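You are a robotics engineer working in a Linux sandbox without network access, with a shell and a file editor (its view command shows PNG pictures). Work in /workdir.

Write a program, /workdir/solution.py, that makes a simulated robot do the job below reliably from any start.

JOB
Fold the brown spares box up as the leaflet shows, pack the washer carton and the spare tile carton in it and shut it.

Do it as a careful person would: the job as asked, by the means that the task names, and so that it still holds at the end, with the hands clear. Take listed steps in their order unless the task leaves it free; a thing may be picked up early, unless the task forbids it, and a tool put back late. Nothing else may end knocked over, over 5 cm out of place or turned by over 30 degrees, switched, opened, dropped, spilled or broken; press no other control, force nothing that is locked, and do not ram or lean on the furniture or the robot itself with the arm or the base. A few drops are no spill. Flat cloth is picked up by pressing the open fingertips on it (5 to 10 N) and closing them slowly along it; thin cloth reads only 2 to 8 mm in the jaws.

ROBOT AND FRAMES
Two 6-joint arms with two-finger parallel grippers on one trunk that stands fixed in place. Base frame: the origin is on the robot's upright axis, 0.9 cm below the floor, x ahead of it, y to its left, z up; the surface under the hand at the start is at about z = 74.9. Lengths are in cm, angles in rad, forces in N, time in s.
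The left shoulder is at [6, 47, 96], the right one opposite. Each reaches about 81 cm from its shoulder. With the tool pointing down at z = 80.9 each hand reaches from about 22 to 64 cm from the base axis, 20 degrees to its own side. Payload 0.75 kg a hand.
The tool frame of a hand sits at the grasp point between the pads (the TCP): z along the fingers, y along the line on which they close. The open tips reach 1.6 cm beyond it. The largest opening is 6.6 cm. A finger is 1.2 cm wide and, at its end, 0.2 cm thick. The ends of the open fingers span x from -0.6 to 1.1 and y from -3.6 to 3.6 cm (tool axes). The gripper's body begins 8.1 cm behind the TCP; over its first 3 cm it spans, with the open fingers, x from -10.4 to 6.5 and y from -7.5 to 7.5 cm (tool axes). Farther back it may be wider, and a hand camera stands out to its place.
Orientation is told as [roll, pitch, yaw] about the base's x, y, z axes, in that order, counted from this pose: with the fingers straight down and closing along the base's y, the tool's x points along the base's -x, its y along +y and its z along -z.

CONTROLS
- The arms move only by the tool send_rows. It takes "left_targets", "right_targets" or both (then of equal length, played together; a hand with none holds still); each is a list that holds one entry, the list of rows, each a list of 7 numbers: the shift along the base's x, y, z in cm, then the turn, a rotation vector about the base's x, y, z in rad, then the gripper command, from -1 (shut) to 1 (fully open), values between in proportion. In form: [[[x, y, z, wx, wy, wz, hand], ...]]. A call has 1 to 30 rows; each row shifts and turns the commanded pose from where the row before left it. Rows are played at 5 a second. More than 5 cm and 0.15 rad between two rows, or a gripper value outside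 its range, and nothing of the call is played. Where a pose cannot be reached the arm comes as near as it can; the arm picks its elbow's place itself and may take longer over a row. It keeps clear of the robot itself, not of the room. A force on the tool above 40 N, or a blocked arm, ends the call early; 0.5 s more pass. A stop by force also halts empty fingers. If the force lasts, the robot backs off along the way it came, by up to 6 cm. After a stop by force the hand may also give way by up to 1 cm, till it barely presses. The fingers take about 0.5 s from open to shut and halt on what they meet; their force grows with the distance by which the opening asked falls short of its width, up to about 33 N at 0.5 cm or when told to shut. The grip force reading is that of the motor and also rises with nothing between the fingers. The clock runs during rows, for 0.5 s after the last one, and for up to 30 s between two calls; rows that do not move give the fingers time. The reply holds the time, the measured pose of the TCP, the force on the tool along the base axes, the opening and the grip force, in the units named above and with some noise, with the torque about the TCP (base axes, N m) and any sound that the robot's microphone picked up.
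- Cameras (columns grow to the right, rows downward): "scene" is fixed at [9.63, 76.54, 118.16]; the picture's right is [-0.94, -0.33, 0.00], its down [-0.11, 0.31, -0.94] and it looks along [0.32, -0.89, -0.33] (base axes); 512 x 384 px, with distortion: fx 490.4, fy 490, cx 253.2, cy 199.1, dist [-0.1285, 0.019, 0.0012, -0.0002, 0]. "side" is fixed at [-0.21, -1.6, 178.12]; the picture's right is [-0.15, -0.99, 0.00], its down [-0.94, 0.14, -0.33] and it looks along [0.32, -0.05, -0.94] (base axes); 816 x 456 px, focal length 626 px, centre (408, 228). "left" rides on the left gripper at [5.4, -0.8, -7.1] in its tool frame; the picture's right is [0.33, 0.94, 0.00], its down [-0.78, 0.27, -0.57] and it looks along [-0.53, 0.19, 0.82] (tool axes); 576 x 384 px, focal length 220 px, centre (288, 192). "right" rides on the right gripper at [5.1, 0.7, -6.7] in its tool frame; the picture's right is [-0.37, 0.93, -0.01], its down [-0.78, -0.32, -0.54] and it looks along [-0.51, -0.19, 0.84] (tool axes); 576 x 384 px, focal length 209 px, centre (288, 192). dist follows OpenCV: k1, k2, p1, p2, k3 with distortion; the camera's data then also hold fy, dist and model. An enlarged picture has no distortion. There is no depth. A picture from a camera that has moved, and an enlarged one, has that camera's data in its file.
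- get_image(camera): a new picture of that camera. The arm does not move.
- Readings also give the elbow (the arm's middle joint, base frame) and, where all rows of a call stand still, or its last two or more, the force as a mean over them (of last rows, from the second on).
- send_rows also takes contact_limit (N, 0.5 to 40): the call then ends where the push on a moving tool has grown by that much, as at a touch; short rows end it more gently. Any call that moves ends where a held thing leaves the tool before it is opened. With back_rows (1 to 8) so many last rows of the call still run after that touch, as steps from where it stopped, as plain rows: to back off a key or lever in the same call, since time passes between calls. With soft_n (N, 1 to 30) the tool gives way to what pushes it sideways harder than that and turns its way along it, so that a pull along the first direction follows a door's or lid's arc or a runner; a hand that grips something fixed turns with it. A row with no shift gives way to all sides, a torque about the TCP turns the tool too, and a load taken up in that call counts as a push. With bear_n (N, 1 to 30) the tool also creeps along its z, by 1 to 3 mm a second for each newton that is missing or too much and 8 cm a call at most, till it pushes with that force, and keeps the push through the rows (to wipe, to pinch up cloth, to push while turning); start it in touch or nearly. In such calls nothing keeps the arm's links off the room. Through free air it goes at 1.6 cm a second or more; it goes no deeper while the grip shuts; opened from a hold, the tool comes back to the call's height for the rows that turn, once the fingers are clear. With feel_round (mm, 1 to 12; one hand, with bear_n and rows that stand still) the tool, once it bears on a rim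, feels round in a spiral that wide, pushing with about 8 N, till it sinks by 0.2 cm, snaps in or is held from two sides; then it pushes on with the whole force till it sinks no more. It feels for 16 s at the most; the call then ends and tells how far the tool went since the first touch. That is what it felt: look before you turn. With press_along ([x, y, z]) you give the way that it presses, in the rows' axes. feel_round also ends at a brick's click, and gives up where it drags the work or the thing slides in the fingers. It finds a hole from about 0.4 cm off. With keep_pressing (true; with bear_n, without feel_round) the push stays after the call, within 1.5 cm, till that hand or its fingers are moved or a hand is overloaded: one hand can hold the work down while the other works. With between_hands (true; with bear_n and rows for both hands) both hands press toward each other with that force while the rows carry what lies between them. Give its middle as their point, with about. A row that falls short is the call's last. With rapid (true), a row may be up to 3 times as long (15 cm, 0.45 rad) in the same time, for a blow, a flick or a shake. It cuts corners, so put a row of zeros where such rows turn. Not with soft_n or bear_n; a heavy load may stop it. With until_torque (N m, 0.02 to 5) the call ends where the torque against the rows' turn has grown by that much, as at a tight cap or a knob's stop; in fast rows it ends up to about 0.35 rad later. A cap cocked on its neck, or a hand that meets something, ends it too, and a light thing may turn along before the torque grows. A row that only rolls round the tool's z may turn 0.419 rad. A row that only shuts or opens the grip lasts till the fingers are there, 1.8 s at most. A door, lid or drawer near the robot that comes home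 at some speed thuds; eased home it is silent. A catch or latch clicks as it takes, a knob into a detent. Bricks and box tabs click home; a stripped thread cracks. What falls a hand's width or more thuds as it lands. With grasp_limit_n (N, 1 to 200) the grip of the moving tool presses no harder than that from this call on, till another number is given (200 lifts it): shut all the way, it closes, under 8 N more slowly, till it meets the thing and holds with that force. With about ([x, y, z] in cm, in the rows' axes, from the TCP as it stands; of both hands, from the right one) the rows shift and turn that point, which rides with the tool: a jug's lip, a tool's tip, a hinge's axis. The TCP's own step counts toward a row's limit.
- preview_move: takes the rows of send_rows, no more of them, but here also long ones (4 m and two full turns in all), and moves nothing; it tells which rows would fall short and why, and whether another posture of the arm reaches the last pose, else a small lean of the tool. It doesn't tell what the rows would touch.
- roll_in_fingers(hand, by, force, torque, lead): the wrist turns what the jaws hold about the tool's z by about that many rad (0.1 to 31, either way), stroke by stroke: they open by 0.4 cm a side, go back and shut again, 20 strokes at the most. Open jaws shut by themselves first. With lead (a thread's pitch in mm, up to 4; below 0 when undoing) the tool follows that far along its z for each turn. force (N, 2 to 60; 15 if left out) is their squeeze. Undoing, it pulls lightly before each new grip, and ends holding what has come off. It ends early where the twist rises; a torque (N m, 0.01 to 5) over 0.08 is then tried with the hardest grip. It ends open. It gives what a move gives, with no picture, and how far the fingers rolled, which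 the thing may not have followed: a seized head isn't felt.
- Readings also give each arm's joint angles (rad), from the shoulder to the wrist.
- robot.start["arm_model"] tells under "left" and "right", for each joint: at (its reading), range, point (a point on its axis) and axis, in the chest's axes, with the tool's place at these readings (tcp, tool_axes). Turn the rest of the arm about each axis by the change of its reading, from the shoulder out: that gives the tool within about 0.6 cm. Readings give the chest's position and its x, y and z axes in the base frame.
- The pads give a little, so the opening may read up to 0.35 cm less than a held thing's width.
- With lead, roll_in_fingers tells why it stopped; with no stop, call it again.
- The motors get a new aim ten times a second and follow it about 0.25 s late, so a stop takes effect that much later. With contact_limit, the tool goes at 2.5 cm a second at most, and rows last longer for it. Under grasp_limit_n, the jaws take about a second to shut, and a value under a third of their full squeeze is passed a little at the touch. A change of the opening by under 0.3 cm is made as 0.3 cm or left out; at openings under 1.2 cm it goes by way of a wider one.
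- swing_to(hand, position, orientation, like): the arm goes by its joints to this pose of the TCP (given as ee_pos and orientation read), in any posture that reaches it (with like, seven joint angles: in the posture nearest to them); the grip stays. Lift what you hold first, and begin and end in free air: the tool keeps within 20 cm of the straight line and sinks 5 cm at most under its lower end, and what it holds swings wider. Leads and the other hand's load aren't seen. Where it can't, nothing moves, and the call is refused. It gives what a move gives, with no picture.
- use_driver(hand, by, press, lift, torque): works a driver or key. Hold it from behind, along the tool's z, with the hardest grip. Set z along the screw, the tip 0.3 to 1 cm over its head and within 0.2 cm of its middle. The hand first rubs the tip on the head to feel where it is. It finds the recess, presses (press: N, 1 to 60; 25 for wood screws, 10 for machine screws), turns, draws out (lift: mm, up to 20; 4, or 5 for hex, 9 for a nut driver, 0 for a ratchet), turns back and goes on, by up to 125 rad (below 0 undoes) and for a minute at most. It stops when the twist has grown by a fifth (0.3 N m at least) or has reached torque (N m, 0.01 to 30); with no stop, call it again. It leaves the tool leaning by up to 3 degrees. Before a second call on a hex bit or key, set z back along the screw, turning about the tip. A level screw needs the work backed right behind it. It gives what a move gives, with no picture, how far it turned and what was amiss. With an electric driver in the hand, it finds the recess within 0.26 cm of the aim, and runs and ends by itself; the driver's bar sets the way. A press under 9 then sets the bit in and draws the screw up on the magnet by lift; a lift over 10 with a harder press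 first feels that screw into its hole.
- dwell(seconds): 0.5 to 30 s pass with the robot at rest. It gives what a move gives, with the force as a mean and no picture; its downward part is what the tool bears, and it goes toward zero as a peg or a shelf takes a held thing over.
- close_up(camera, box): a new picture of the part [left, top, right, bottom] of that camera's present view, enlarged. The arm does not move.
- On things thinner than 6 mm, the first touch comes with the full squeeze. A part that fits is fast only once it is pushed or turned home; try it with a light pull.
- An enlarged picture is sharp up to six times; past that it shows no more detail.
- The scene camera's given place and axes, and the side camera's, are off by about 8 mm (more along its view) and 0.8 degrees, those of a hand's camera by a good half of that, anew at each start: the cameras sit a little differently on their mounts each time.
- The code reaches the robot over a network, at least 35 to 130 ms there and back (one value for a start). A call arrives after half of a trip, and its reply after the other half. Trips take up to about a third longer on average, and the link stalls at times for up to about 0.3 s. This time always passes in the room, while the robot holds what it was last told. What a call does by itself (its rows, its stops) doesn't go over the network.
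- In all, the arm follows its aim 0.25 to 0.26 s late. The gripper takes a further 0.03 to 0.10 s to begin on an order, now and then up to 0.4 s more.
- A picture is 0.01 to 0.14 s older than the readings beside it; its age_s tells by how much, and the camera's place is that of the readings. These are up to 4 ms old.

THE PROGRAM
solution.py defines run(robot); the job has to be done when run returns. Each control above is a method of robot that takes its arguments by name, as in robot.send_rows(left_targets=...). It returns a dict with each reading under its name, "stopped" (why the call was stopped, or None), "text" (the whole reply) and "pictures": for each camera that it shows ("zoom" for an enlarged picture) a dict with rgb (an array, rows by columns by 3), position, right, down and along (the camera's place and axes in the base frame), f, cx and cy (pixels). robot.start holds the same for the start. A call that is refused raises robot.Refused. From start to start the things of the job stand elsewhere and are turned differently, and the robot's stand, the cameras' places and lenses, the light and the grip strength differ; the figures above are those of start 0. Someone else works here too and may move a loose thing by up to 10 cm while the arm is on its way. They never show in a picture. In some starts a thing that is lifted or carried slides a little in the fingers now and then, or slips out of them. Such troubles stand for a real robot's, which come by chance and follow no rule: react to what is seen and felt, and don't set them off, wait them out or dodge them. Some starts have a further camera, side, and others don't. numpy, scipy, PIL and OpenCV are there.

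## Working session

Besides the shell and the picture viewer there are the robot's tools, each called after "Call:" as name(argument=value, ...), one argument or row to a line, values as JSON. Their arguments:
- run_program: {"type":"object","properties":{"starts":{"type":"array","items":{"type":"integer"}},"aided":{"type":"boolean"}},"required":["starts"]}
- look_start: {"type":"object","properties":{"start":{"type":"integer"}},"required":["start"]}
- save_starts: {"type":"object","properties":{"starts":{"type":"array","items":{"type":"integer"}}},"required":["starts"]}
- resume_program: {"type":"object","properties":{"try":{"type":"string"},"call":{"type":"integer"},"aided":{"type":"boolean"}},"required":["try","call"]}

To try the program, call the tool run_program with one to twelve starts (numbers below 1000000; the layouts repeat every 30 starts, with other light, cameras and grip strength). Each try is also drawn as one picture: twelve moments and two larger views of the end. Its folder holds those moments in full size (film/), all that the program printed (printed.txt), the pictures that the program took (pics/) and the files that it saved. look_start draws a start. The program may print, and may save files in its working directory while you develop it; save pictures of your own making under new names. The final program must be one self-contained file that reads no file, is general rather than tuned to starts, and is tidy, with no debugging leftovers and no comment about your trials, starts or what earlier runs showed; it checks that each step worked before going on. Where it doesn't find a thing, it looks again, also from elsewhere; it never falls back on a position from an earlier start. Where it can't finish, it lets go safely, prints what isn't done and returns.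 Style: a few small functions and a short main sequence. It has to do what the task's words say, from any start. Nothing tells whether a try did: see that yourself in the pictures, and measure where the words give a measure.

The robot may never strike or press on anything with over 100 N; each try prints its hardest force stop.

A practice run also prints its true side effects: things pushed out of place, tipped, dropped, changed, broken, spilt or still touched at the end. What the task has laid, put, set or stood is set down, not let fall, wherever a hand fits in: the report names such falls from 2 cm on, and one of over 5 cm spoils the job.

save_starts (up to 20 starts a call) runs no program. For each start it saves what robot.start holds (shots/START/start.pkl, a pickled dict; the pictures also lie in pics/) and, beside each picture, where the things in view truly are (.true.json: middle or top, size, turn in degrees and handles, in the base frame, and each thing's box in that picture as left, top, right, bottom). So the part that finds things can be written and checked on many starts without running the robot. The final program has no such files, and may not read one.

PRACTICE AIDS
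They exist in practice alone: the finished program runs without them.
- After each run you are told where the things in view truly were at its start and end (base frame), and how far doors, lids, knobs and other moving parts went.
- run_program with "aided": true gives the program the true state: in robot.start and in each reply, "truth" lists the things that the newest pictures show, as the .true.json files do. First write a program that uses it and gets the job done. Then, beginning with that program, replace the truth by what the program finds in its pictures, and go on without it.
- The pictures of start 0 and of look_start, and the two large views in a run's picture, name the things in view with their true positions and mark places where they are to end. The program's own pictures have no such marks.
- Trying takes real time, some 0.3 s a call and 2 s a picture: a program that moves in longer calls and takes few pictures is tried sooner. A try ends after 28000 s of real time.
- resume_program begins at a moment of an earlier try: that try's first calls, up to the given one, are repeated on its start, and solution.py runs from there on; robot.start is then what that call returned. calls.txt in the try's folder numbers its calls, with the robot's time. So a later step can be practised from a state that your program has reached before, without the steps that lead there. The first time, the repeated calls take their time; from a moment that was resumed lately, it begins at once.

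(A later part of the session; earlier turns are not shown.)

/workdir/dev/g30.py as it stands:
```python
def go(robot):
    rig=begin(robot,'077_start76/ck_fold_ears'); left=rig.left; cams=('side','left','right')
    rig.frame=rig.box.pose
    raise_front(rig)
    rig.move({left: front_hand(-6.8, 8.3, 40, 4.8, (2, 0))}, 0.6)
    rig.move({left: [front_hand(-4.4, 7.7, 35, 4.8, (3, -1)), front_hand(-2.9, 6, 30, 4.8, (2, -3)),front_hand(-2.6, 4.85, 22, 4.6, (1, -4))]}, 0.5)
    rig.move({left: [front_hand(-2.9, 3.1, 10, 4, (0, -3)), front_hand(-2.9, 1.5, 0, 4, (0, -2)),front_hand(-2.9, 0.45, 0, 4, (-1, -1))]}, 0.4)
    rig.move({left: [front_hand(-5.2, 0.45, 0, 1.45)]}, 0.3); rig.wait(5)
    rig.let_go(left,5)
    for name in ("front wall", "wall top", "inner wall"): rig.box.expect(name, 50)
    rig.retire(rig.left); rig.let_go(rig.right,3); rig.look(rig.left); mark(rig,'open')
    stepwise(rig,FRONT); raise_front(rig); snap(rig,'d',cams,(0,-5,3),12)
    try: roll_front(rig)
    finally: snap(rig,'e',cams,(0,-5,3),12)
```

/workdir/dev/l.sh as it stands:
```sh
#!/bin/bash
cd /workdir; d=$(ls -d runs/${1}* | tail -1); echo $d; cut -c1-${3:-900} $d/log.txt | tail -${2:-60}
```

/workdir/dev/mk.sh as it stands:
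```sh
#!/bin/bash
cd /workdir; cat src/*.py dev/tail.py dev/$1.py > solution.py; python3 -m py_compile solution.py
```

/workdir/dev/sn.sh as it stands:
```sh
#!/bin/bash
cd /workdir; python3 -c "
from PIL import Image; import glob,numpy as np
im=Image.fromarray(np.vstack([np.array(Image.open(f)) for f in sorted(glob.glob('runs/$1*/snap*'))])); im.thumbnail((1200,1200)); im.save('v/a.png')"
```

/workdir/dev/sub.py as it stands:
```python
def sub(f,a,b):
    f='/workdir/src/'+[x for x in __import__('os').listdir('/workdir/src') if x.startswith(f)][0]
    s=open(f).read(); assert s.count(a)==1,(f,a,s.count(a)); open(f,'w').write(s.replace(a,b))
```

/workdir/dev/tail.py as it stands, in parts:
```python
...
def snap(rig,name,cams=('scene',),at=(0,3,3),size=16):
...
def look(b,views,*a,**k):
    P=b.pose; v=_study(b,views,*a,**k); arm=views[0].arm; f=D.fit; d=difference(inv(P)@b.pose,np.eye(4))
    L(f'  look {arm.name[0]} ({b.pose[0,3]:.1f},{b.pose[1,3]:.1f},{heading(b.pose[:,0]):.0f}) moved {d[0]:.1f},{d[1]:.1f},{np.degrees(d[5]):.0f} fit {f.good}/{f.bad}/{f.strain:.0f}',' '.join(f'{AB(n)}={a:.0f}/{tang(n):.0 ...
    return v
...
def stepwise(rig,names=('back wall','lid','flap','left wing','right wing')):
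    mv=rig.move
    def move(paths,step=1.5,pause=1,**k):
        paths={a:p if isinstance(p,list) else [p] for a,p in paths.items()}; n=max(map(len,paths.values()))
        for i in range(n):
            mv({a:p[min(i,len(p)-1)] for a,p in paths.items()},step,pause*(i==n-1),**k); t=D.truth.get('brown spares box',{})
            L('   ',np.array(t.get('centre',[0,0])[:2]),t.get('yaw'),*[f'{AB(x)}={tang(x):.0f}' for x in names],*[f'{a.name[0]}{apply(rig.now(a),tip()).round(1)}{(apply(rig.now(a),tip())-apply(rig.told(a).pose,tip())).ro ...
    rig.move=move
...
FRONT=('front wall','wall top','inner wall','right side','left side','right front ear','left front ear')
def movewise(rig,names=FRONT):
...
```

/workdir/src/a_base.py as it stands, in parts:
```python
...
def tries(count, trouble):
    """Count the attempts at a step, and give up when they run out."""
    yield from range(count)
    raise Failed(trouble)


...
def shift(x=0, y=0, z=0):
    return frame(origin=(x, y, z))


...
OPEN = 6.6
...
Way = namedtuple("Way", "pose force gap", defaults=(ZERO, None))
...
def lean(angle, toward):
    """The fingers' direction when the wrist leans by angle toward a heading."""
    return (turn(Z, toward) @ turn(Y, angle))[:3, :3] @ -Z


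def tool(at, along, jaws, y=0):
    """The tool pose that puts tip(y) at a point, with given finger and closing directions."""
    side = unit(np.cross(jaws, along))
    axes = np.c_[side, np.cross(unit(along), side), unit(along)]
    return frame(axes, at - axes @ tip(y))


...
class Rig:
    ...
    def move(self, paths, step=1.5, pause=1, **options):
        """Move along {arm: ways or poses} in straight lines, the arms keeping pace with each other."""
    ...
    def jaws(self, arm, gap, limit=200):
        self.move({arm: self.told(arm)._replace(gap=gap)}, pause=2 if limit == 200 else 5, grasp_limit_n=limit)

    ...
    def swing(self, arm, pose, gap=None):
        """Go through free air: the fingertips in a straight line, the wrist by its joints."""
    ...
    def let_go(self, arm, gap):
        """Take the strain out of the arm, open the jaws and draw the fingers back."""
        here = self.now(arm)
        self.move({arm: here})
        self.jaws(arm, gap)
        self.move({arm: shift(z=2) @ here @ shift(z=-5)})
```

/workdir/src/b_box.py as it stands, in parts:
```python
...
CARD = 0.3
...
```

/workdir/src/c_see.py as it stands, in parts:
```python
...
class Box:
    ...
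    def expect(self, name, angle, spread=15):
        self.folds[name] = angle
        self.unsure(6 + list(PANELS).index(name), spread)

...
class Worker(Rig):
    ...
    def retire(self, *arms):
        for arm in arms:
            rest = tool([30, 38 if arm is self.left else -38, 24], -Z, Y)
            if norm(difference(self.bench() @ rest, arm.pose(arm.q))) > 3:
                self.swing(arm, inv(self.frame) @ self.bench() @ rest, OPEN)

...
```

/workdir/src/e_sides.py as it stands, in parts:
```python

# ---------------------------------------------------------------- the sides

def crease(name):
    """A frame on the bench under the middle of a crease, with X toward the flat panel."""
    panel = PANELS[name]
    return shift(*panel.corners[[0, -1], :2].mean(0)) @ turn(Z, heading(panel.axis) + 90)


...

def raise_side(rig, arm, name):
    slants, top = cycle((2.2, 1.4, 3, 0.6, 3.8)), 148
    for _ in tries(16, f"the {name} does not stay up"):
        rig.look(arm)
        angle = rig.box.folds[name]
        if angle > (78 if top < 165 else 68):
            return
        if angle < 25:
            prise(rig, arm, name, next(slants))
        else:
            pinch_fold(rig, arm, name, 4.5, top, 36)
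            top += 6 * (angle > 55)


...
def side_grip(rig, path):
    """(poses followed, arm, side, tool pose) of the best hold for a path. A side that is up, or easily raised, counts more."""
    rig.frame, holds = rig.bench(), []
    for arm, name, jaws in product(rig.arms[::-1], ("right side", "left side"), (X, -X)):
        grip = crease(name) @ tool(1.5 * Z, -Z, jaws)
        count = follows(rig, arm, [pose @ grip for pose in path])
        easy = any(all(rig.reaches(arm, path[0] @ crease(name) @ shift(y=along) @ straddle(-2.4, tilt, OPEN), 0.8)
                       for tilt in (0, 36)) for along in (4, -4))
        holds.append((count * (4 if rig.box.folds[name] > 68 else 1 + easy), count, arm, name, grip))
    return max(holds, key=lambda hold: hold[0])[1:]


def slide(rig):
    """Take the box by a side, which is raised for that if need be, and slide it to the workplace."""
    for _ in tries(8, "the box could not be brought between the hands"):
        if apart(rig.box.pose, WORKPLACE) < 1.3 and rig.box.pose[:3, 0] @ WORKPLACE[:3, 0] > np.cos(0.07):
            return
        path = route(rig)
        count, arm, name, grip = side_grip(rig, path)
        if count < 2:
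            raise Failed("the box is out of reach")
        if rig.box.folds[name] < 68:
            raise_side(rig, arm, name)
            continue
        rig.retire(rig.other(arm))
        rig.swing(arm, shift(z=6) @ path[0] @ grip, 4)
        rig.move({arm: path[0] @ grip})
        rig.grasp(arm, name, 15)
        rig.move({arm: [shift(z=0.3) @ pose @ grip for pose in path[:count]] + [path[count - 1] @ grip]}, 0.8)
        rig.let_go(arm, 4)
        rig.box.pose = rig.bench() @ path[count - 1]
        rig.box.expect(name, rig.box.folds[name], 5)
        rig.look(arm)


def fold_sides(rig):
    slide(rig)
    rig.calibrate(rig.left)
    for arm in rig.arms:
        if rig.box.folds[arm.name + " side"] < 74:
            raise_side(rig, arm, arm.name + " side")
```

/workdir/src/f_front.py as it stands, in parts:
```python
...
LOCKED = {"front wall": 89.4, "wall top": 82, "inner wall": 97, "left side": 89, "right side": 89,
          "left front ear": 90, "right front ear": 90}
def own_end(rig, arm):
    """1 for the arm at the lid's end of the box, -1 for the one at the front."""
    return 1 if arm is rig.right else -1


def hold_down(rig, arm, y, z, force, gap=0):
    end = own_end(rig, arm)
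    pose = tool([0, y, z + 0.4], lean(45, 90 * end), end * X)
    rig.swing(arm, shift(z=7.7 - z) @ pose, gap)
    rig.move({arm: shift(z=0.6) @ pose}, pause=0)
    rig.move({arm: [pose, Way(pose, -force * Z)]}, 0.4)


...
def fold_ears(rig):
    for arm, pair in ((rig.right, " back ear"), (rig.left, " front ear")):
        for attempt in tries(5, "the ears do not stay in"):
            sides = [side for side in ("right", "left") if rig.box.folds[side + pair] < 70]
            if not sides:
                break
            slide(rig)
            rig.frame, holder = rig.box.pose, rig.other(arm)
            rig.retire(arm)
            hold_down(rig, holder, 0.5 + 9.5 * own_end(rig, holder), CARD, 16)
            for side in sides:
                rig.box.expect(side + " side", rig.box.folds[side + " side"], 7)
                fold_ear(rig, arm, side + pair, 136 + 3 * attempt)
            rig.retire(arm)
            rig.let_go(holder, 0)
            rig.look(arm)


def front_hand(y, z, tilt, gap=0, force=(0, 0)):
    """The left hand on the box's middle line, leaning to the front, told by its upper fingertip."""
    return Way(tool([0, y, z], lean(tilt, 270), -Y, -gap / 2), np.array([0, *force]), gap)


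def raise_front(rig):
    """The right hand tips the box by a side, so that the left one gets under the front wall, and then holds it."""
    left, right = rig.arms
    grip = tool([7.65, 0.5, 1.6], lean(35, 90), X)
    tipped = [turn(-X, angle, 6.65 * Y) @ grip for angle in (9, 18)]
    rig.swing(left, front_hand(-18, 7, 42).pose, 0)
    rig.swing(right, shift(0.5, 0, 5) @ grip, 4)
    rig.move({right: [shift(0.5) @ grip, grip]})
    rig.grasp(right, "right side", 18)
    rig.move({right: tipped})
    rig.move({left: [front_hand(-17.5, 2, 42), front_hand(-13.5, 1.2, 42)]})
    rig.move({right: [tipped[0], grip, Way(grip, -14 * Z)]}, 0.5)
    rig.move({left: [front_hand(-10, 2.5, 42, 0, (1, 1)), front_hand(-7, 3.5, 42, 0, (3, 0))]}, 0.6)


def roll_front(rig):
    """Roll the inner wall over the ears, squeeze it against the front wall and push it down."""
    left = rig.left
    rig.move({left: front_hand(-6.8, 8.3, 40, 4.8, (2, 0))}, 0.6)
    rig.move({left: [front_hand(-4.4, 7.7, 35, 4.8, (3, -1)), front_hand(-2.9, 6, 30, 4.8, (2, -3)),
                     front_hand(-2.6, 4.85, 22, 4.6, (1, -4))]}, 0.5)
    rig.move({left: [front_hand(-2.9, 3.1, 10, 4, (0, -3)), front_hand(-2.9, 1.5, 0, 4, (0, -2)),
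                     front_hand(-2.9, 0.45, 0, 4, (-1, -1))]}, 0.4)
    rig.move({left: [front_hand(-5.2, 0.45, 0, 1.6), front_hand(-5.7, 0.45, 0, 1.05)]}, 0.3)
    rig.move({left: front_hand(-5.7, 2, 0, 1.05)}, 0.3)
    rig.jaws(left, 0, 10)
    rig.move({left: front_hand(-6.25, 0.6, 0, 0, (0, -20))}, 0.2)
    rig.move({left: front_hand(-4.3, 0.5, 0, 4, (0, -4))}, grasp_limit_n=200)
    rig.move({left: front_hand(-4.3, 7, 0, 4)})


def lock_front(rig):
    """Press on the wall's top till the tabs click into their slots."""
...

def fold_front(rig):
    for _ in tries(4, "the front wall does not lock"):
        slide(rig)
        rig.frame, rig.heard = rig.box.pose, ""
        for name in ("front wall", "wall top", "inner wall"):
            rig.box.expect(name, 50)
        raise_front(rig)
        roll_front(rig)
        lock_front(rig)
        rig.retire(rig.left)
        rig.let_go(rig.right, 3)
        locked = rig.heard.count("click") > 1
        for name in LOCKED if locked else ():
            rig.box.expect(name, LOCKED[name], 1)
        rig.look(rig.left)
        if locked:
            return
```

```bash
cd /workdir && dev/l.sh 083 60 200; dev/sn.sh 083
```

```text
runs/083_start76
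456 raise_front t=0/0
463   jaws r 0 18 -> 0.2 23.0 [1.62 2.08 0.7 ] [-0.07  0.15 -0.21]
473   !! stopped stopped in row 1 (left hand): the held thing left the tool; the commanded pose is now the measured one
493   look l (34.9,1.4,179) moved -0.2,-0.1,-2 fit 233/51/4 FW=54/51 WT=53/51 IW=49/60 RS=76/81 LS=79/83 RFE=95/85 LFE=83/82 RBE=86/86 LBE=83/82
493 CK open FW=51 WT=51 IW=60 RS=81 LS=83 RFE=85 LFE=82 RBE=86 LBE=82 RW=1 t=1328/107
493 raise_front t=1328/107
499     [34.4  2. ] -179.0 FW=51 WT=51 IW=60 RS=81 LS=83 RFE=85 LFE=82 r[8.3 0.4 1.5][ 0.1 -0.1 -0.1][1. 3. 2.]
500     [34.4  2. ] -179.0 FW=51 WT=51 IW=60 RS=81 LS=83 RFE=85 LFE=82 r[7.7 0.5 1.4][ 0.  -0.  -0.2][1. 2. 2.]
501     [34.7  1.9] 180.0 FW=51 WT=51 IW=60 RS=89 LS=82 RFE=86 LFE=82 r[7.6 0.5 1.4][-0.  -0.  -0.2][2. 3. 1.]
501   jaws r 0 18 -> 0.2 23.1 [1.65 3.03 1.4 ] [-0.04 -0.04 -0.19]
502     [34.6  2. ] -179.0 FW=51 WT=51 IW=60 RS=89 LS=82 RFE=86 LFE=82 r[7.8 0.8 2.4][ 0.1 -0.1 -0.1][-2. -3. -2.]
503     [34.6  1.8] -179.0 FW=51 WT=51 IW=60 RS=89 LS=82 RFE=86 LFE=82 r[7.8 1.1 3.5][ 0.2 -0.2  0.1][-1. -2.  3.]
504     [34.6  1.8] -179.0 FW=51 WT=51 IW=60 RS=89 LS=82 RFE=86 LFE=82 l[  0.2 -17.5   2.2][ 0.2 -0.   0.2][ 2. -3.  1.]
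505     [34.6  1.8] -179.0 FW=51 WT=51 IW=60 RS=89 LS=82 RFE=86 LFE=82 l[  0.1 -13.5   1.4][ 0.1 -0.   0.2][ 3. -2.  2.]
506     [34.6  1.8] 180.0 FW=51 WT=51 IW=60 RS=90 LS=82 RFE=87 LFE=82 r[7.8 0.7 2.3][ 0.2 -0.1 -0.2][ 0. -0. -2.]
507     [34.7  2. ] 180.0 FW=51 WT=51 IW=60 RS=89 LS=82 RFE=87 LFE=82 r[7.7 0.3 1.7][ 0.  -0.2  0.1][0. 3. 2.]
508     [34.6  1.8] 179.0 FW=51 WT=51 IW=60 RS=89 LS=82 RFE=86 LFE=82 r[7.8 0.6 1.4][ 0.1  0.1 -0.2][-2. -4. 12.]
509     [34.6  1.8] 179.0 FW=51 WT=51 IW=60 RS=89 LS=82 RFE=86 LFE=82 l[ 0.1 -9.8  2.8][0.1 0.2 0.3][ 0. -0. -3.]
510     [34.6  1.8] 179.0 FW=86 WT=47 IW=57 RS=90 LS=83 RFE=89 LFE=89 l[ 0.1 -6.8  3.9][0.1 0.2 0.4][ 3. -5. -0.]
513 roll_front t=1375/148
514     [34.6  1.6] 179.0 FW=51 WT=47 IW=57 RS=89 LS=83 RFE=86 LFE=82 l[ 0.4 -8.4  6.9][0.4 0.2 0.1][-3.  2. -2.]
515     [34.6  1.6] 179.0 FW=51 WT=47 IW=57 RS=89 LS=83 RFE=86 LFE=82 l[ 0.5 -6.   6.5][0.5 0.4 0.2][ 2. -2.  1.]
516     [34.6  1.6] 179.0 FW=67 WT=70 IW=48 RS=91 LS=91 RFE=101 LFE=103 l[ 0.3 -4.1  6.1][0.3 0.8 1.3][ 7. -7. 17.]
517     [34.6  1.6] 179.0 FW=71 WT=74 IW=42 RS=92 LS=92 RFE=106 LFE=107 l[ 0.3 -3.7  5.8][0.3 1.1 1.8][ 8. -7. 23.]
518     [34.6  1.6] 179.0 FW=72 WT=77 IW=38 RS=92 LS=92 RFE=107 LFE=107 l[ 0.3 -3.7  5.2][0.3 1.1 2.4][11. -8. 28.]
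519     [34.6  1.6] 179.0 FW=73 WT=81 IW=34 RS=92 LS=92 RFE=107 LFE=107 l[ 0.3 -3.6  4.8][0.3 1.3 3.3][ 13. -13.  35.]
520   !! stopped stopped in row 2 (left hand): the force on the tool passed its limit at 42 N (the readings are from after the 
523 play:244 < move:263 < move:1536 < roll_front:1137 < g:1495 < go:1568 < run:1528 Failed('stopped in row 2 (left hand): the force on the tool passed its limit at 42 N (the readings are from after th
523 END FW=74 WT=69 IW=47 RS=92 LS=91 RFE=107 LFE=103 RBE=86 LBE=82 RW=1 t=1386/169
```

```bash
cd /workdir && python3 - <<'EOF'
exec(open('dev/sub.py').read())
sub('f','''    rig.move({left: [front_hand(-10, 2.5, 42, 0, (1, 1)), front_hand(-7, 3.5, 42, 0, (3, 0))]}, 0.6)
''','''    if rig.box.folds["wall top"] + rig.box.folds["inner wall"] < 50:
        ways = [front_hand(-10, 2.5, 42, 0, (1, 1)), front_hand(-7, 3.5, 42, 0, (3, 0)),
                front_hand(-6.8, 8.3, 40, 4.8, (2, 0)), front_hand(-4.4, 7.7, 35, 4.8, (3, -1))]
    else:
        ways = [front_hand(-12, 6.5, 42, 4.8), front_hand(-3.5, 6.5, 42, 4.8, (3, 0))]
    for name in ("front wall", "wall top", "inner wall"):
        rig.box.expect(name, 50)
    rig.move({left: ways}, 0.5)
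''')
sub('f','''    rig.move({left: front_hand(-6.8, 8.3, 40, 4.8, (2, 0))}, 0.6)
    rig.move({left: [front_hand(-4.4, 7.7, 35, 4.8, (3, -1)), front_hand(-2.9, 6, 30, 4.8, (2, -3)),
                     front_hand(-2.6, 4.85, 22, 4.6, (1, -4))]}, 0.5)
''','''    rig.move({left: [front_hand(-2.9, 6, 30, 4.8, (2, -3)), front_hand(-2.6, 4.85, 22, 4.6, (1, -4))]}, 0.5)
''')
sub('f','''        for name in ("front wall", "wall top", "inner wall"):
            rig.box.expect(name, 50)
        raise_front''','''        raise_front''')
sub('f','squeeze it against the front wall and push it down.','squeeze it against the front wall and stroke it down.')
s=open('dev/g30.py').read()
s=s.replace("    rig.move({left: front_hand(-6.8, 8.3, 40, 4.8, (2, 0))}, 0.6)\n","").replace("front_hand(-4.4, 7.7, 35, 4.8, (3, -1)), ","").replace("stepwise(rig,FRONT); raise_front(rig); snap(rig,'d',cams,(0,-5,3),12)","movewise(rig); raise_front(rig)")
open('dev/g30.py','w').write(s)
EOF
dev/mk.sh g30
```

```text
(no output)
```

Call:
resume_program(
  try="077_start76",
  call=456,
  aided=true,
)

```text
start 76: the program ran to its end; ended at 1387 s after 55 calls; force stops 0; side effects: spares box right side is still touched; picture: runs/084_start76/film.png
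truly, at the start (base frame, cm): brown spares box middle [34.0, -18.8, 73.5], turned -99.0 degrees; washer carton middle [44.6, 6.2, 74.4], turned 121.0 degrees; brown spares box inside top [34.2, -18.8, 73.7], turned -99.0 degrees; spare tile carton middle [27.3, -1.2, 74.4], turned 142.0 degrees; valve housing middle [38.0, -43.2, 76.7], turned -55.0 degrees; brown spares box right lid wing middle [50.0, -30.4, 73.5], turned to 0.0 degrees (shut 90.0, open 0.0); brown spares box right back ear middle [41.2, -30.0, 73.5], turned to 0.0 degrees (shut 90.0, open 0.0); plunger tube middle [45.2, -51.6, 77.7], turned -106.0 degrees; brown spares box lid middle [51.1, -21.6, 73.5], turned to -0.0 degrees (shut 90.0, open 0.0); brown spares box back wall middle [42.8, -20.2, 73.5], turned to -0.0 degrees (shut 90.0, open 0.0); brown spares box right side middle [32.4, -28.6, 73.5], turned to -0.0 degrees (shut 90.0, open 0.0); brown spares box lid flap middle [58.9, -22.8, 73.5], turned to 0.0 degrees (shut 90.0, open 0.0); brown spares box left front ear middle [26.5, -7.6, 73.5], turned to -0.0 degrees (shut 90.0, open 0.0); ring weight middle [36.6, -53.3, 74.0], turned -79.0 degrees; brown spares box left lid wing middle [52.8, -12.8, 73.5], turned to 0.0 degrees (shut 90.0, open 0.0); brown spares box left side middle [35.6, -9.0, 73.5], turned to -0.0 degrees (shut 90.0, open 0.0)
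truly, at the end (base frame, cm): brown spares box middle [33.9, 1.8, 73.5], turned -179.0 degrees; washer carton middle [34.4, 28.7, 74.4], turned 135.0 degrees; brown spares box inside top [33.9, 1.6, 73.7], turned -179.0 degrees; spare tile carton middle [40.4, 35.2, 74.4], turned -170.0 degrees; brown spares box right side middle [26.2, 1.7, 75.8], turned to 88.8 degrees (shut 90.0, open 0.0); brown spares box inner wall middle [33.8, 9.6, 79.2], turned to 48.0 degrees (shut 90.0, open 0.0); brown spares box wall top middle [33.7, 11.3, 77.4], turned to 40.8 degrees (shut 90.0, open 0.0); brown spares box right back ear middle [28.9, -4.8, 75.8], turned to 86.3 degrees (shut 90.0, open 0.0); brown spares box front wall middle [33.8, 9.9, 75.3], turned to 50.9 degrees (shut 90.0, open 0.0); brown spares box left front ear middle [38.9, 8.6, 76.2], turned to 82.3 degrees (shut 90.0, open 0.0); brown spares box right front ear middle [29.0, 8.2, 75.8], turned to 86.3 degrees (shut 90.0, open 0.0); brown spares box left side middle [41.9, 2.0, 75.8], turned to 82.2 degrees (shut 90.0, open 0.0); brown spares box back wall middle [34.1, -7.1, 73.5], turned to 0.0 degrees (shut 90.0, open 0.0); brown spares box left back ear middle [39.5, -4.7, 76.1], turned to 82.1 degrees (shut 90.0, open 0.0); brown spares box right lid wing middle [25.4, -16.0, 73.6], turned to 0.8 degrees (shut 90.0, open 0.0); brown spares box lid middle [34.3, -15.5, 73.5], turned to -0.0 degrees (shut 90.0, open 0.0)
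truly, parts that move: brown spares box right lid wing turns from 90 (shut) to 0 (open) degrees: 0 at the start, 0 to 0.8 on the way, 0.8 at the end; brown spares box right back ear turns from 90 (shut) to 0 (open) degrees: 0 at the start, 0 to 86.6 on the way, 86.3 at the end; brown spares box lid turns from 90 (shut) to 0 (open) degrees: -0 at the start, -0 to 3.7 on the way, -0 at the end; brown spares box back wall turns from 90 (shut) to 0 (open) degrees: -0 at the start, -0.4 to 14.4 on the way, 0 at the end; brown spares box right side turns from 90 (shut) to 0 (open) degrees: -0 at the start, -0 to 92 on the way, 88.8 at the end; brown spares box lid flap turns from 90 (shut) to 0 (open) degrees: 0 at the start, 0 to 0 on the way, 0 at the end; brown spares box left front ear turns from 90 (shut) to 0 (open) degrees: -0 at the start, -0 to 99.1 on the way, 82.3 at the end; brown spares box left lid wing turns from 90 (shut) to 0 (open) degrees: 0 at the start, 0 to 0.1 on the way, 0.1 at the end
```

```bash
cd /workdir && dev/l.sh 084 18 200
```

```text
runs/084_start76
495     [34.2  1.7 73.5] -179.0 FW=51 WT=52 IW=56 RS=79 LS=83 RFE=84 LFE=82 r[7.7 0.6 1.4][ 0.   0.1 -0.2][2. 2. 2.] 4.0
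496     [34.4  1.7 73.5] -180.0 FW=51 WT=52 IW=56 RS=89 LS=82 RFE=86 LFE=82 r[7.6 0.6 1.4][-0.   0.1 -0.2][1. 1. 3.] 0.2
496   jaws r 0 18 -> 0.2 23.1 [1.09 1.41 2.6 ] [-0.04  0.1  -0.15]
497     [34.3  1.5 75.7] -178.0 FW=51 WT=52 IW=56 RS=89 LS=82 RFE=86 LFE=82 r[7.8 1.3 3.5][0.1 0.1 0. ][-1. -1.  3.] 0.2
498     [34.3  1.5 75.7] -178.0 FW=51 WT=52 IW=56 RS=89 LS=82 RFE=86 LFE=82 l[  0.1 -13.4   1.4][0.1 0.1 0.2][ 2. -2.  2.] 0.0
499     [34.2  1.5 73.5] 180.0 FW=51 WT=52 IW=56 RS=90 LS=82 RFE=87 LFE=82 r[7.8 0.7 1.5][ 0.1  0.2 -0.1][-1. -2. 16.] 0.2
500     [34.2  1.5 73.5] 180.0 FW=86 WT=48 IW=54 RS=90 LS=82 RFE=89 LFE=89 l[ 0.2 -4.9  5.1][0.2 0.4 0.2][ 2. -4.  3.] 4.82
500 roll_front t=1371/148
501     [34.2  1.5 73.5] 180.0 FW=81 WT=50 IW=58 RS=90 LS=83 RFE=89 LFE=88 l[ 0.1 -4.8  3.9][ 0.1 -0.1 -0.1][ 3. -3.  2.] 4.54
502     [34.2  1.5 73.5] 180.0 FW=84 WT=60 IW=70 RS=90 LS=88 RFE=89 LFE=89 l[ 0.  -4.9  0.5][0.  0.  0.1][ 2. -2.  2.] 4.1
503     [34.1  1.8 73.8] -179.0 FW=84 WT=36 IW=98 RS=91 LS=88 RFE=89 LFE=89 l[ 0.4 -5.2  0.7][0.4 1.  0.3][-3. 14. -3.] 3.31
504     [33.8  2.1 74.3] -177.0 FW=84 WT=31 IW=104 RS=92 LS=88 RFE=89 LFE=89 l[ 0.9 -5.6  1.1][ 0.9  0.6 -0.9][ -2.  13. -13.] 3.26
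505     [33.8  2.1 74.4] -178.0 FW=83 WT=33 IW=101 RS=92 LS=88 RFE=89 LFE=89 l[ 1.  -5.6  1.3][ 1.   0.7 -0.7][ -2.  10. -11.] 3.34
505   jaws l 0 10 -> 3.34 10.8 [ -1.57  10.19 -10.7 ] [ 0.97  0.67 -0.69]
506     [33.7  2.2 73.5] -176.0 FW=84 WT=35 IW=102 RS=89 LS=89 RFE=89 LFE=89 l[ 0.8 -5.7  0.3][ 0.8  0.5 -0.3][-0.  7. 14.] 3.26
507     [33.7  2.2 73.5] -177.0 FW=74 WT=41 IW=59 RS=89 LS=83 RFE=88 LFE=87 l[ 0.6 -6.1  0.3][ 0.6  0.2 -0.2][ 2. -1. -0.] 4.07
508     [33.9  1.8 73.5] -179.0 FW=51 WT=41 IW=48 RS=89 LS=82 RFE=86 LFE=82 l[-0.  -6.1  7.1][-0.   0.2  0.1][-0. -0. -2.] 4.08
511 END FW=51 WT=41 IW=48 RS=89 LS=82 RFE=86 LFE=82 RBE=86 LBE=82 RW=1 t=1387/180
```

```bash
cd /workdir && python3 - <<'EOF'
exec(open('dev/sub.py').read())
sub('f','''front_hand(-2.6, 4.85, 22, 4.6, (1, -4))]}, 0.5)
    rig.move({left: [front_hand(-2.9, 3.1, 10, 4, (0, -3)), front_hand(-2.9, 1.5, 0, 4, (0, -2)),
                     front_hand(-2.9, 0.45, 0, 4, (-1, -1))]}, 0.4)
    rig.move({left: [front_hand(-5.2, 0.45, 0, 1.6), ''','''front_hand(-2.6, 4.85, 22, 4.4, (2, -4))]}, 0.5)
    rig.move({left: [front_hand(-2.8, 3.1, 10, 3.8, (3, -3)), front_hand(-2.8, 1.5, 0, 3.8, (3, -2)),
                     front_hand(-2.8, 0.45, 0, 3.8, (3, -1))]}, 0.4)
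    rig.move({left: [front_hand(-5.1, 0.45, 0, 1.6, (1, 0)), ''')
EOF
dev/mk.sh g30
```

```text
(no output)
```

Call:
resume_program(
  try="077_start76",
  call=456,
  aided=true,
)

```text
start 76: the program ran to its end; ended at 1386 s after 55 calls; force stops 1, the hardest at 40 N; side effects: spares box inner is still touched; spares box right side is still touched; picture: runs/085_start76/film.png
truly, at the start (base frame, cm): brown spares box middle [34.0, -18.8, 73.5], turned -99.0 degrees; washer carton middle [44.6, 6.2, 74.4], turned 121.0 degrees; brown spares box inside top [34.2, -18.8, 73.7], turned -99.0 degrees; spare tile carton middle [27.3, -1.2, 74.4], turned 142.0 degrees; valve housing middle [38.0, -43.2, 76.7], turned -55.0 degrees; brown spares box right lid wing middle [50.0, -30.4, 73.5], turned to 0.0 degrees (shut 90.0, open 0.0); brown spares box right back ear middle [41.2, -30.0, 73.5], turned to 0.0 degrees (shut 90.0, open 0.0); plunger tube middle [45.2, -51.6, 77.7], turned -106.0 degrees; brown spares box lid middle [51.1, -21.6, 73.5], turned to -0.0 degrees (shut 90.0, open 0.0); brown spares box back wall middle [42.8, -20.2, 73.5], turned to -0.0 degrees (shut 90.0, open 0.0); brown spares box right side middle [32.4, -28.6, 73.5], turned to -0.0 degrees (shut 90.0, open 0.0); brown spares box lid flap middle [58.9, -22.8, 73.5], turned to 0.0 degrees (shut 90.0, open 0.0); brown spares box left front ear middle [26.5, -7.6, 73.5], turned to -0.0 degrees (shut 90.0, open 0.0); ring weight middle [36.6, -53.3, 74.0], turned -79.0 degrees; brown spares box left lid wing middle [52.8, -12.8, 73.5], turned to 0.0 degrees (shut 90.0, open 0.0); brown spares box left side middle [35.6, -9.0, 73.5], turned to -0.0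 degrees (shut 90.0, open 0.0)
truly, at the end (base frame, cm): brown spares box middle [34.1, 1.8, 73.6], turned -179.0 degrees; washer carton middle [34.4, 28.7, 74.4], turned 135.0 degrees; brown spares box inside top [34.1, 1.7, 73.8], turned -179.0 degrees; spare tile carton middle [40.4, 35.2, 74.4], turned -170.0 degrees; brown spares box front wall middle [34.0, 8.5, 75.8], turned to 89.5 degrees (shut 90.0, open 0.0); brown spares box inner wall middle [34.0, 7.8, 75.9], turned to 99.2 degrees (shut 90.0, open 0.0); brown spares box right side middle [26.4, 1.7, 75.9], turned to 89.4 degrees (shut 90.0, open 0.0); brown spares box wall top middle [34.0, 8.2, 78.1], turned to 79.8 degrees (shut 90.0, open 0.0); brown spares box left front ear middle [38.8, 8.3, 75.9], turned to 89.6 degrees (shut 90.0, open 0.0); brown spares box right front ear middle [29.2, 8.1, 75.8], turned to 89.6 degrees (shut 90.0, open 0.0); brown spares box right back ear middle [29.1, -4.7, 75.9], turned to 86.3 degrees (shut 90.0, open 0.0); brown spares box left side middle [41.8, 2.0, 75.9], turned to 88.7 degrees (shut 90.0, open 0.0); brown spares box back wall middle [34.3, -7.1, 73.7], turned to -0.6 degrees (shut 90.0, open 0.0); brown spares box left back ear middle [39.4, -4.7, 76.0], turned to 82.1 degrees (shut 90.0, open 0.0); brown spares box right lid wing middle [25.6, -15.9, 73.7], turned to 0.7 degrees (shut 90.0, open 0.0); brown spares box lid middle [34.4, -15.5, 73.7], turned to 0.1 degrees (shut 90.0, open 0.0)
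truly, parts that move: brown spares box right lid wing turns from 90 (shut) to 0 (open) degrees: 0 at the start, 0 to 0.7 on the way, 0.7 at the end; brown spares box right back ear turns from 90 (shut) to 0 (open) degrees: 0 at the start, 0 to 86.6 on the way, 86.3 at the end; brown spares box lid turns from 90 (shut) to 0 (open) degrees: -0 at the start, -0 to 3.7 on the way, 0.1 at the end; brown spares box back wall turns from 90 (shut) to 0 (open) degrees: -0 at the start, -0.6 to 14.3 on the way, -0.6 at the end; brown spares box right side turns from 90 (shut) to 0 (open) degrees: -0 at the start, -0 to 91.7 on the way, 89.4 at the end; brown spares box lid flap turns from 90 (shut) to 0 (open) degrees: 0 at the start, 0 to 0 on the way, 0 at the end; brown spares box left front ear turns from 90 (shut) to 0 (open) degrees: -0 at the start, -0 to 99 on the way, 89.6 at the end; brown spares box left lid wing turns from 90 (shut) to 0 (open) degrees: 0 at the start, 0 to 0.1 on the way, 0.1 at the end
FAILED
```

```bash
cd /workdir && dev/l.sh 085 14 200
```

```text
runs/085_start76
500 roll_front t=1370/154
501     [34.2  1.5 73.5] 179.0 FW=84 WT=48 IW=55 RS=90 LS=82 RFE=89 LFE=89 l[ 0.2 -4.7  3.9][ 0.2 -0.1 -0.1][ 2. -5.  3.] 4.52
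502     [34.2  1.5 73.5] 179.0 FW=90 WT=67 IW=72 RS=90 LS=87 RFE=90 LFE=92 l[-0.2 -4.6  0.9][-0.2  0.1  0.4][ 2. -7.  5.] 3.72
503   !! stopped stopped in row 7 (left hand): the held thing left the tool; the commanded pose is now the measured one
504     [34.2  1.5 73.6] 179.0 FW=90 WT=73 IW=108 RS=90 LS=88 RFE=90 LFE=90 l[-0.2 -6.   0.6][-0.2  0.2  0.1][-2.  3. -4.] 0.82
505     [34.2  1.8 74.3] -180.0 FW=90 WT=73 IW=108 RS=91 LS=88 RFE=90 LFE=90 l[-0.1 -6.4  1.5][-0.1 -0.2 -0.5][-3.  4. -9.] 0.84
506     [34.2  1.8 74.5] 180.0 FW=90 WT=73 IW=108 RS=92 LS=88 RFE=90 LFE=90 l[-0.1 -6.3  1.6][-0.1 -0.1 -0.4][-2.  4. -2.] 0.88
506   jaws l 0 10 -> 0.88 10.4 [-2.44  3.98 -1.7 ] [-0.1  -0.05 -0.36]
507   !! heard click, click
507     [34.1  1.9 73.6] -179.0 FW=90 WT=80 IW=100 RS=89 LS=89 RFE=90 LFE=90 l[ 0.2 -6.4  0.4][ 0.2 -0.2 -0.2][-0.  0. 14.] 0.88
508   !! stopped stopped in row 2 (left hand): the force on the tool passed its limit at 40 N (the readings are from after the 
508     [34.1  1.8 73.6] -179.0 FW=90 WT=80 IW=99 RS=89 LS=89 RFE=90 LFE=90 l[ 0.2 -6.8  0.3][0. 0. 0.][ 1. -3.  7.] 1.98
511 play:244 < move:263 < move:1554 < roll_front:1148 < g:1498 < go:1570 < run:1531 Failed('stopped in row 2 (left hand): the force on the tool passed its limit at 40 N (the readings are from after th
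511 END FW=90 WT=80 IW=99 BW=-1 RS=89 LS=89 RFE=90 LFE=90 RBE=86 LBE=82 RW=1 t=1385/184
```

```bash
cd /workdir && python3 - <<'EOF'
exec(open('dev/sub.py').read())
sub('f','''    rig.move({left: front_hand(-5.7, 2, 0, 1.05)}, 0.3)
    rig.jaws(left, 0, 10)
    rig.move({left: front_hand(-6.25, 0.6, 0, 0, (0, -20))}, 0.2)
    rig.move({left: front_hand(-4.3, 0.5, 0, 4, (0, -4))}, grasp_limit_n=200)
    rig.move({left: front_hand(-4.3, 7, 0, 4)})
''','''    rig.move({left: [front_hand(-5.55, 0.5, 0, 1.4), front_hand(-5.55, 2.2, 0, 1.4)]}, 0.3)
    rig.jaws(left, 0, 10)
    rig.move({left: front_hand(-6.25, 1, 0, 0, (0, -16))}, 0.2)
    rig.let_go(left, 4)
''')
s=open('dev/g30.py').read()
s=s.replace("    finally: snap(rig,'e',cams,(0,-5,3),12)","    finally: pass")
open('dev/g30.py','w').write(s)
EOF
dev/mk.sh g30; sed -n '/CK clear/,/CK fold_sides/p' runs/077_start85/log.txt | cut -c1-150 | grep -v jaws
```

```text
106 CK clear_workplace  t=311/240
106 route t=311/240
130   look r (33.4,-0.7,-98) moved 0.0,-0.0,-0 fit 356/0/1 
130 prise right right side 2.2 t=386/286
160   look r (33.4,-0.8,-98) moved 0.0,0.1,-0 fit 366/0/1 RS=19/19
160 prise right right side 1.4 t=449/338
192   look r (33.4,-0.7,-98) moved -0.1,-0.0,-0 fit 339/0/1 RS=39/37
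192 pinch_fold right right side 4.5 148 36 t=516/398
233   look r (33.4,1.4,-99) moved -2.1,-0.3,-0 fit 322/0/1 RS=67/66
233 pinch_fold right right side 4.5 36 t=598/479
233 TROUBLE take_up < pinch_fold < raise_side < slide < fold_sides < carry_out the right side is out of reach RS=66
249   look r (33.4,1.4,-99) moved 0.0,-0.0,0 fit 317/0/1 
249 route t=648/509
277   look l (33.4,1.4,-99) moved -0.0,0.0,-0 fit 292/0/0 
277 prise left left side 2.2 t=755/569
307   look l (33.2,1.9,-99) moved -0.4,-0.3,-0 fit 300/0/1 
307 prise left left side 1.4 t=820/616
338   look l (33.2,2.0,-100) moved -0.1,-0.1,-0 fit 292/0/1 
338 prise left left side 3 t=885/666
367   look l (33.2,2.0,-100) moved 0.0,0.0,-0 fit 290/0/1 LS=18/18
367 prise left left side 0.6 t=950/721
399   look l (33.1,2.1,-100) moved -0.1,-0.1,-0 fit 283/0/1 LS=36/34
399 pinch_fold left left side 4.5 148 36 t=1017/781
437   look l (33.2,1.9,-100) moved 0.2,0.1,0 fit 243/0/1 LS=75/72
437 pinch_fold left left side 4.5 36 t=1084/839
478   look l (33.2,1.7,-100) moved 0.2,0.0,0 fit 283/0/1 LS=84/82
478 route t=1160/899
512   look l (35.7,0.5,-180) moved -0.2,0.5,0 fit 343/1/2 
548   look r (35.6,0.5,-179) moved -0.0,0.0,0 fit 339/0/2 
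548 pinch_fold right right side 4.5 148 36 t=1381/1031
586   look r (35.8,0.6,-179) moved -0.1,-0.1,0 fit 341/1/2 RS=83/82
586 CK fold_sides RS=82 LS=82 RFE=-1 RBE=-1 t=1450/1093
```

Call:
resume_program(
  try="077_start76",
  call=456,
  aided=true,
)

```text
start 76: the program ran to its end; ended at 1395 s after 58 calls; force stops 0; side effects: spares box right side is still touched; picture: runs/086_start76/film.png
truly, at the start (base frame, cm): brown spares box middle [34.0, -18.8, 73.5], turned -99.0 degrees; washer carton middle [44.6, 6.2, 74.4], turned 121.0 degrees; brown spares box inside top [34.2, -18.8, 73.7], turned -99.0 degrees; spare tile carton middle [27.3, -1.2, 74.4], turned 142.0 degrees; valve housing middle [38.0, -43.2, 76.7], turned -55.0 degrees; brown spares box right lid wing middle [50.0, -30.4, 73.5], turned to 0.0 degrees (shut 90.0, open 0.0); brown spares box right back ear middle [41.2, -30.0, 73.5], turned to 0.0 degrees (shut 90.0, open 0.0); plunger tube middle [45.2, -51.6, 77.7], turned -106.0 degrees; brown spares box lid middle [51.1, -21.6, 73.5], turned to -0.0 degrees (shut 90.0, open 0.0); brown spares box back wall middle [42.8, -20.2, 73.5], turned to -0.0 degrees (shut 90.0, open 0.0); brown spares box right side middle [32.4, -28.6, 73.5], turned to -0.0 degrees (shut 90.0, open 0.0); brown spares box lid flap middle [58.9, -22.8, 73.5], turned to 0.0 degrees (shut 90.0, open 0.0); brown spares box left front ear middle [26.5, -7.6, 73.5], turned to -0.0 degrees (shut 90.0, open 0.0); ring weight middle [36.6, -53.3, 74.0], turned -79.0 degrees; brown spares box left lid wing middle [52.8, -12.8, 73.5], turned to 0.0 degrees (shut 90.0, open 0.0); brown spares box left side middle [35.6, -9.0, 73.5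], turned to -0.0 degrees (shut 90.0, open 0.0)
truly, at the end (base frame, cm): brown spares box middle [34.6, 1.9, 73.5], turned 179.0 degrees; washer carton middle [34.4, 28.7, 74.4], turned 135.0 degrees; brown spares box inside top [34.6, 1.7, 73.7], turned 179.0 degrees; spare tile carton middle [40.4, 35.2, 74.4], turned -170.0 degrees; brown spares box right side middle [26.9, 2.0, 75.8], turned to 89.3 degrees (shut 90.0, open 0.0); brown spares box wall top middle [34.7, 8.2, 78.1], turned to 80.1 degrees (shut 90.0, open 0.0); brown spares box right back ear middle [29.4, -4.6, 75.8], turned to 86.3 degrees (shut 90.0, open 0.0); brown spares box right front ear middle [29.8, 8.3, 75.8], turned to 89.6 degrees (shut 90.0, open 0.0); brown spares box inner wall middle [34.7, 7.8, 75.9], turned to 98.8 degrees (shut 90.0, open 0.0); brown spares box front wall middle [34.7, 8.5, 75.8], turned to 89.4 degrees (shut 90.0, open 0.0); brown spares box left front ear middle [39.5, 8.1, 75.9], turned to 89.6 degrees (shut 90.0, open 0.0); brown spares box back wall middle [34.5, -7.1, 73.6], turned to -0.2 degrees (shut 90.0, open 0.0); brown spares box left side middle [42.3, 1.8, 75.8], turned to 88.7 degrees (shut 90.0, open 0.0); brown spares box left back ear middle [39.7, -4.9, 75.9], turned to 82.1 degrees (shut 90.0, open 0.0); brown spares box right lid wing middle [25.5, -15.6, 73.6], turned to 0.7 degrees (shut 90.0, open 0.0); brown spares box lid middle [34.4, -15.5, 73.5], turned to 0.1 degrees (shut 90.0, open 0.0)
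truly, parts that move: brown spares box right lid wing turns from 90 (shut) to 0 (open) degrees: 0 at the start, 0 to 0.7 on the way, 0.7 at the end; brown spares box right back ear turns from 90 (shut) to 0 (open) degrees: 0 at the start, 0 to 86.6 on the way, 86.3 at the end; brown spares box lid turns from 90 (shut) to 0 (open) degrees: -0 at the start, -0.1 to 4.1 on the way, 0.1 at the end; brown spares box back wall turns from 90 (shut) to 0 (open) degrees: -0 at the start, -0.3 to 14.5 on the way, -0.2 at the end; brown spares box right side turns from 90 (shut) to 0 (open) degrees: -0 at the start, -0 to 90.3 on the way, 89.3 at the end; brown spares box lid flap turns from 90 (shut) to 0 (open) degrees: 0 at the start, 0 to 0 on the way, 0 at the end; brown spares box left front ear turns from 90 (shut) to 0 (open) degrees: -0 at the start, -0 to 99 on the way, 89.6 at the end; brown spares box left lid wing turns from 90 (shut) to 0 (open) degrees: 0 at the start, 0 to 0.1 on the way, 0.1 at the end
```

```bash
cd /workdir && dev/l.sh 086 13 200
```

```text
runs/086_start76
505     [34.5  1.8 73.5] 178.0 FW=82 WT=49 IW=59 RS=89 LS=83 RFE=89 LFE=88 l[ 0.2 -4.8  3.9][ 0.2 -0.1 -0.1][ 3. -5.  2.] 4.31
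506     [34.5  1.7 73.5] 178.0 FW=88 WT=64 IW=74 RS=89 LS=87 RFE=90 LFE=91 l[-0.1 -4.5  1. ][-0.1  0.2  0.6][ 2. -7.  4.] 3.74
507   !! stopped stopped in row 7 (left hand): the held thing left the tool; the commanded pose is now the measured one
508     [34.5  1.9 73.6] 179.0 FW=90 WT=75 IW=104 RS=89 LS=88 RFE=90 LFE=90 l[-0.1 -6.   0.7][-0.1  0.2  0.3][-2.  3. -2.] 1.06
509     [34.5  1.9 73.6] 179.0 FW=90 WT=76 IW=103 RS=89 LS=88 RFE=90 LFE=90 l[-0.1 -6.2  2.3][-0.1  0.1  0.1][-0.  2. -3.] 1.38
510     [34.5  1.9 73.6] 179.0 FW=90 WT=76 IW=104 RS=89 LS=88 RFE=90 LFE=90 l[-0.1 -6.1  2.4][-0.1  0.2  0.2][-1.  3.  0.] 0.88
510   jaws l 0 10 -> 0.88 11.4 [-1.15  3.08  0.5 ] [-0.11  0.19  0.24]
511   !! heard click, click
511     [34.6  1.9 73.6] 180.0 FW=90 WT=81 IW=100 RS=89 LS=89 RFE=90 LFE=90 l[-0.2 -6.   1.7][-0.2  0.2  0.7][-0.  1. 19.] 0.92
512     [34.6  1.8 73.6] 179.0 FW=90 WT=81 IW=100 RS=89 LS=89 RFE=90 LFE=90 l[-0.3 -6.   1.7][-0.1  0.1 -0. ][-1.  2.  1.] 0.88
513     [34.6  1.9 73.6] 179.0 FW=89 WT=80 IW=99 RS=89 LS=89 RFE=90 LFE=90 l[-0.4 -5.8  2. ][-0.2  0.2  0.3][ 1. -1. -1.] 3.98
514     [34.6  1.9 73.5] 179.0 FW=89 WT=80 IW=99 RS=89 LS=89 RFE=90 LFE=90 l[-0.5 -5.7  9.1][-0.3  0.4  0.4][ 0.  1. -3.] 3.98
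514 END FW=89 WT=80 IW=99 RS=89 LS=89 RFE=90 LFE=90 RBE=86 LBE=82 RW=1 t=1395/180
```

```bash
cd /workdir && python3 - <<'EOF'
exec(open('dev/sub.py').read())
s=open('src/f_front.py').read()
s=s[:s.index('def fold_front(rig):')]+'''def fold_front(rig):
    for attempt in tries(5, "the front wall does not lock"):
        if rig.box.folds["front wall"] < 80 and "click" not in rig.heard:
            slide(rig)
            raise_front(rig)
            roll_front(rig)
        lock_front(rig)
        rig.retire(rig.left)
        rig.let_go(rig.right, 3)
        for name in LOCKED if "click" in rig.heard else ():
            rig.box.expect(name, LOCKED[name], 1)
        rig.look(rig.left)
        if rig.box.folds["front wall"] > 80 and rig.heard.count("click") + attempt > 1:
            return
'''
open('src/f_front.py','w').write(s)
sub('f','''    left, right = rig.arms
    grip = tool([7.65''','''    left, right = rig.arms
    rig.frame, grip = rig.box.pose, tool([7.65''')
sub('f','''def hold_down(rig, arm, y, z, force, gap=0):
    end = own_end(rig, arm)
    pose = tool([0, y, z + 0.4], lean(45, 90 * end), end * X)
    rig.swing(arm, shift(z=7.7 - z) @ pose, gap)
    rig.move({arm: shift(z=0.6) @ pose}, pause=0)
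    rig.move({arm: [pose, Way(pose, -force * Z)]}, 0.4)
''','''def hold_down(rig, arm):
    end = own_end(rig, arm)
    pose = tool([0, 0.5 + 9.5 * end, CARD + 0.4], lean(45, 90 * end), end * X)
    rig.swing(arm, shift(z=7.4) @ pose, 0)
    rig.move({arm: shift(z=0.6) @ pose}, pause=0)
    rig.move({arm: [pose, Way(pose, -16 * Z)]}, 0.4)
''')
sub('f','hold_down(rig, holder, 0.5 + 9.5 * own_end(rig, holder), CARD, 16)','hold_down(rig, holder)')
sub('e','''def raise_side(rig, arm, name):''','''def raise_side(rig, arm, name, enough):''')
sub('e','''        if angle > (78 if top < 165 else 68):''','''        if angle > enough or angle > 68 and top > 165:''')
sub('e','''(4 if rig.box.folds[name] > 68 else 1 + easy)''','''(4 if rig.box.folds[name] > HANDY else 1 + easy)''')
sub('e','''        if rig.box.folds[name] < 68:
            raise_side(rig, arm, name)''','''        if rig.box.folds[name] <= HANDY:
            raise_side(rig, arm, name, HANDY + 2)''')
sub('e','''path[0] @ grip, 4)''','''path[0] @ grip, OPEN)''')
sub('e','''        rig.let_go(arm, 4)''','''        rig.let_go(arm, 5.5)''')
sub('e','''rig.box.expect(name, rig.box.folds[name], 5)''','''rig.box.expect(name, rig.box.folds[name], 7)''')
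sub('e','''raise_side(rig, arm, arm.name + " side")''','''raise_side(rig, arm, arm.name + " side", 78)''')
sub('e','''# ---------------------------------------------------------------- the sides

''','''
# ---------------------------------------------------------------- the sides

HANDY = 56    # the fold from which a side fits between the open fingers


''')
EOF
dev/mk.sh g1
```

```text
(no output)
```

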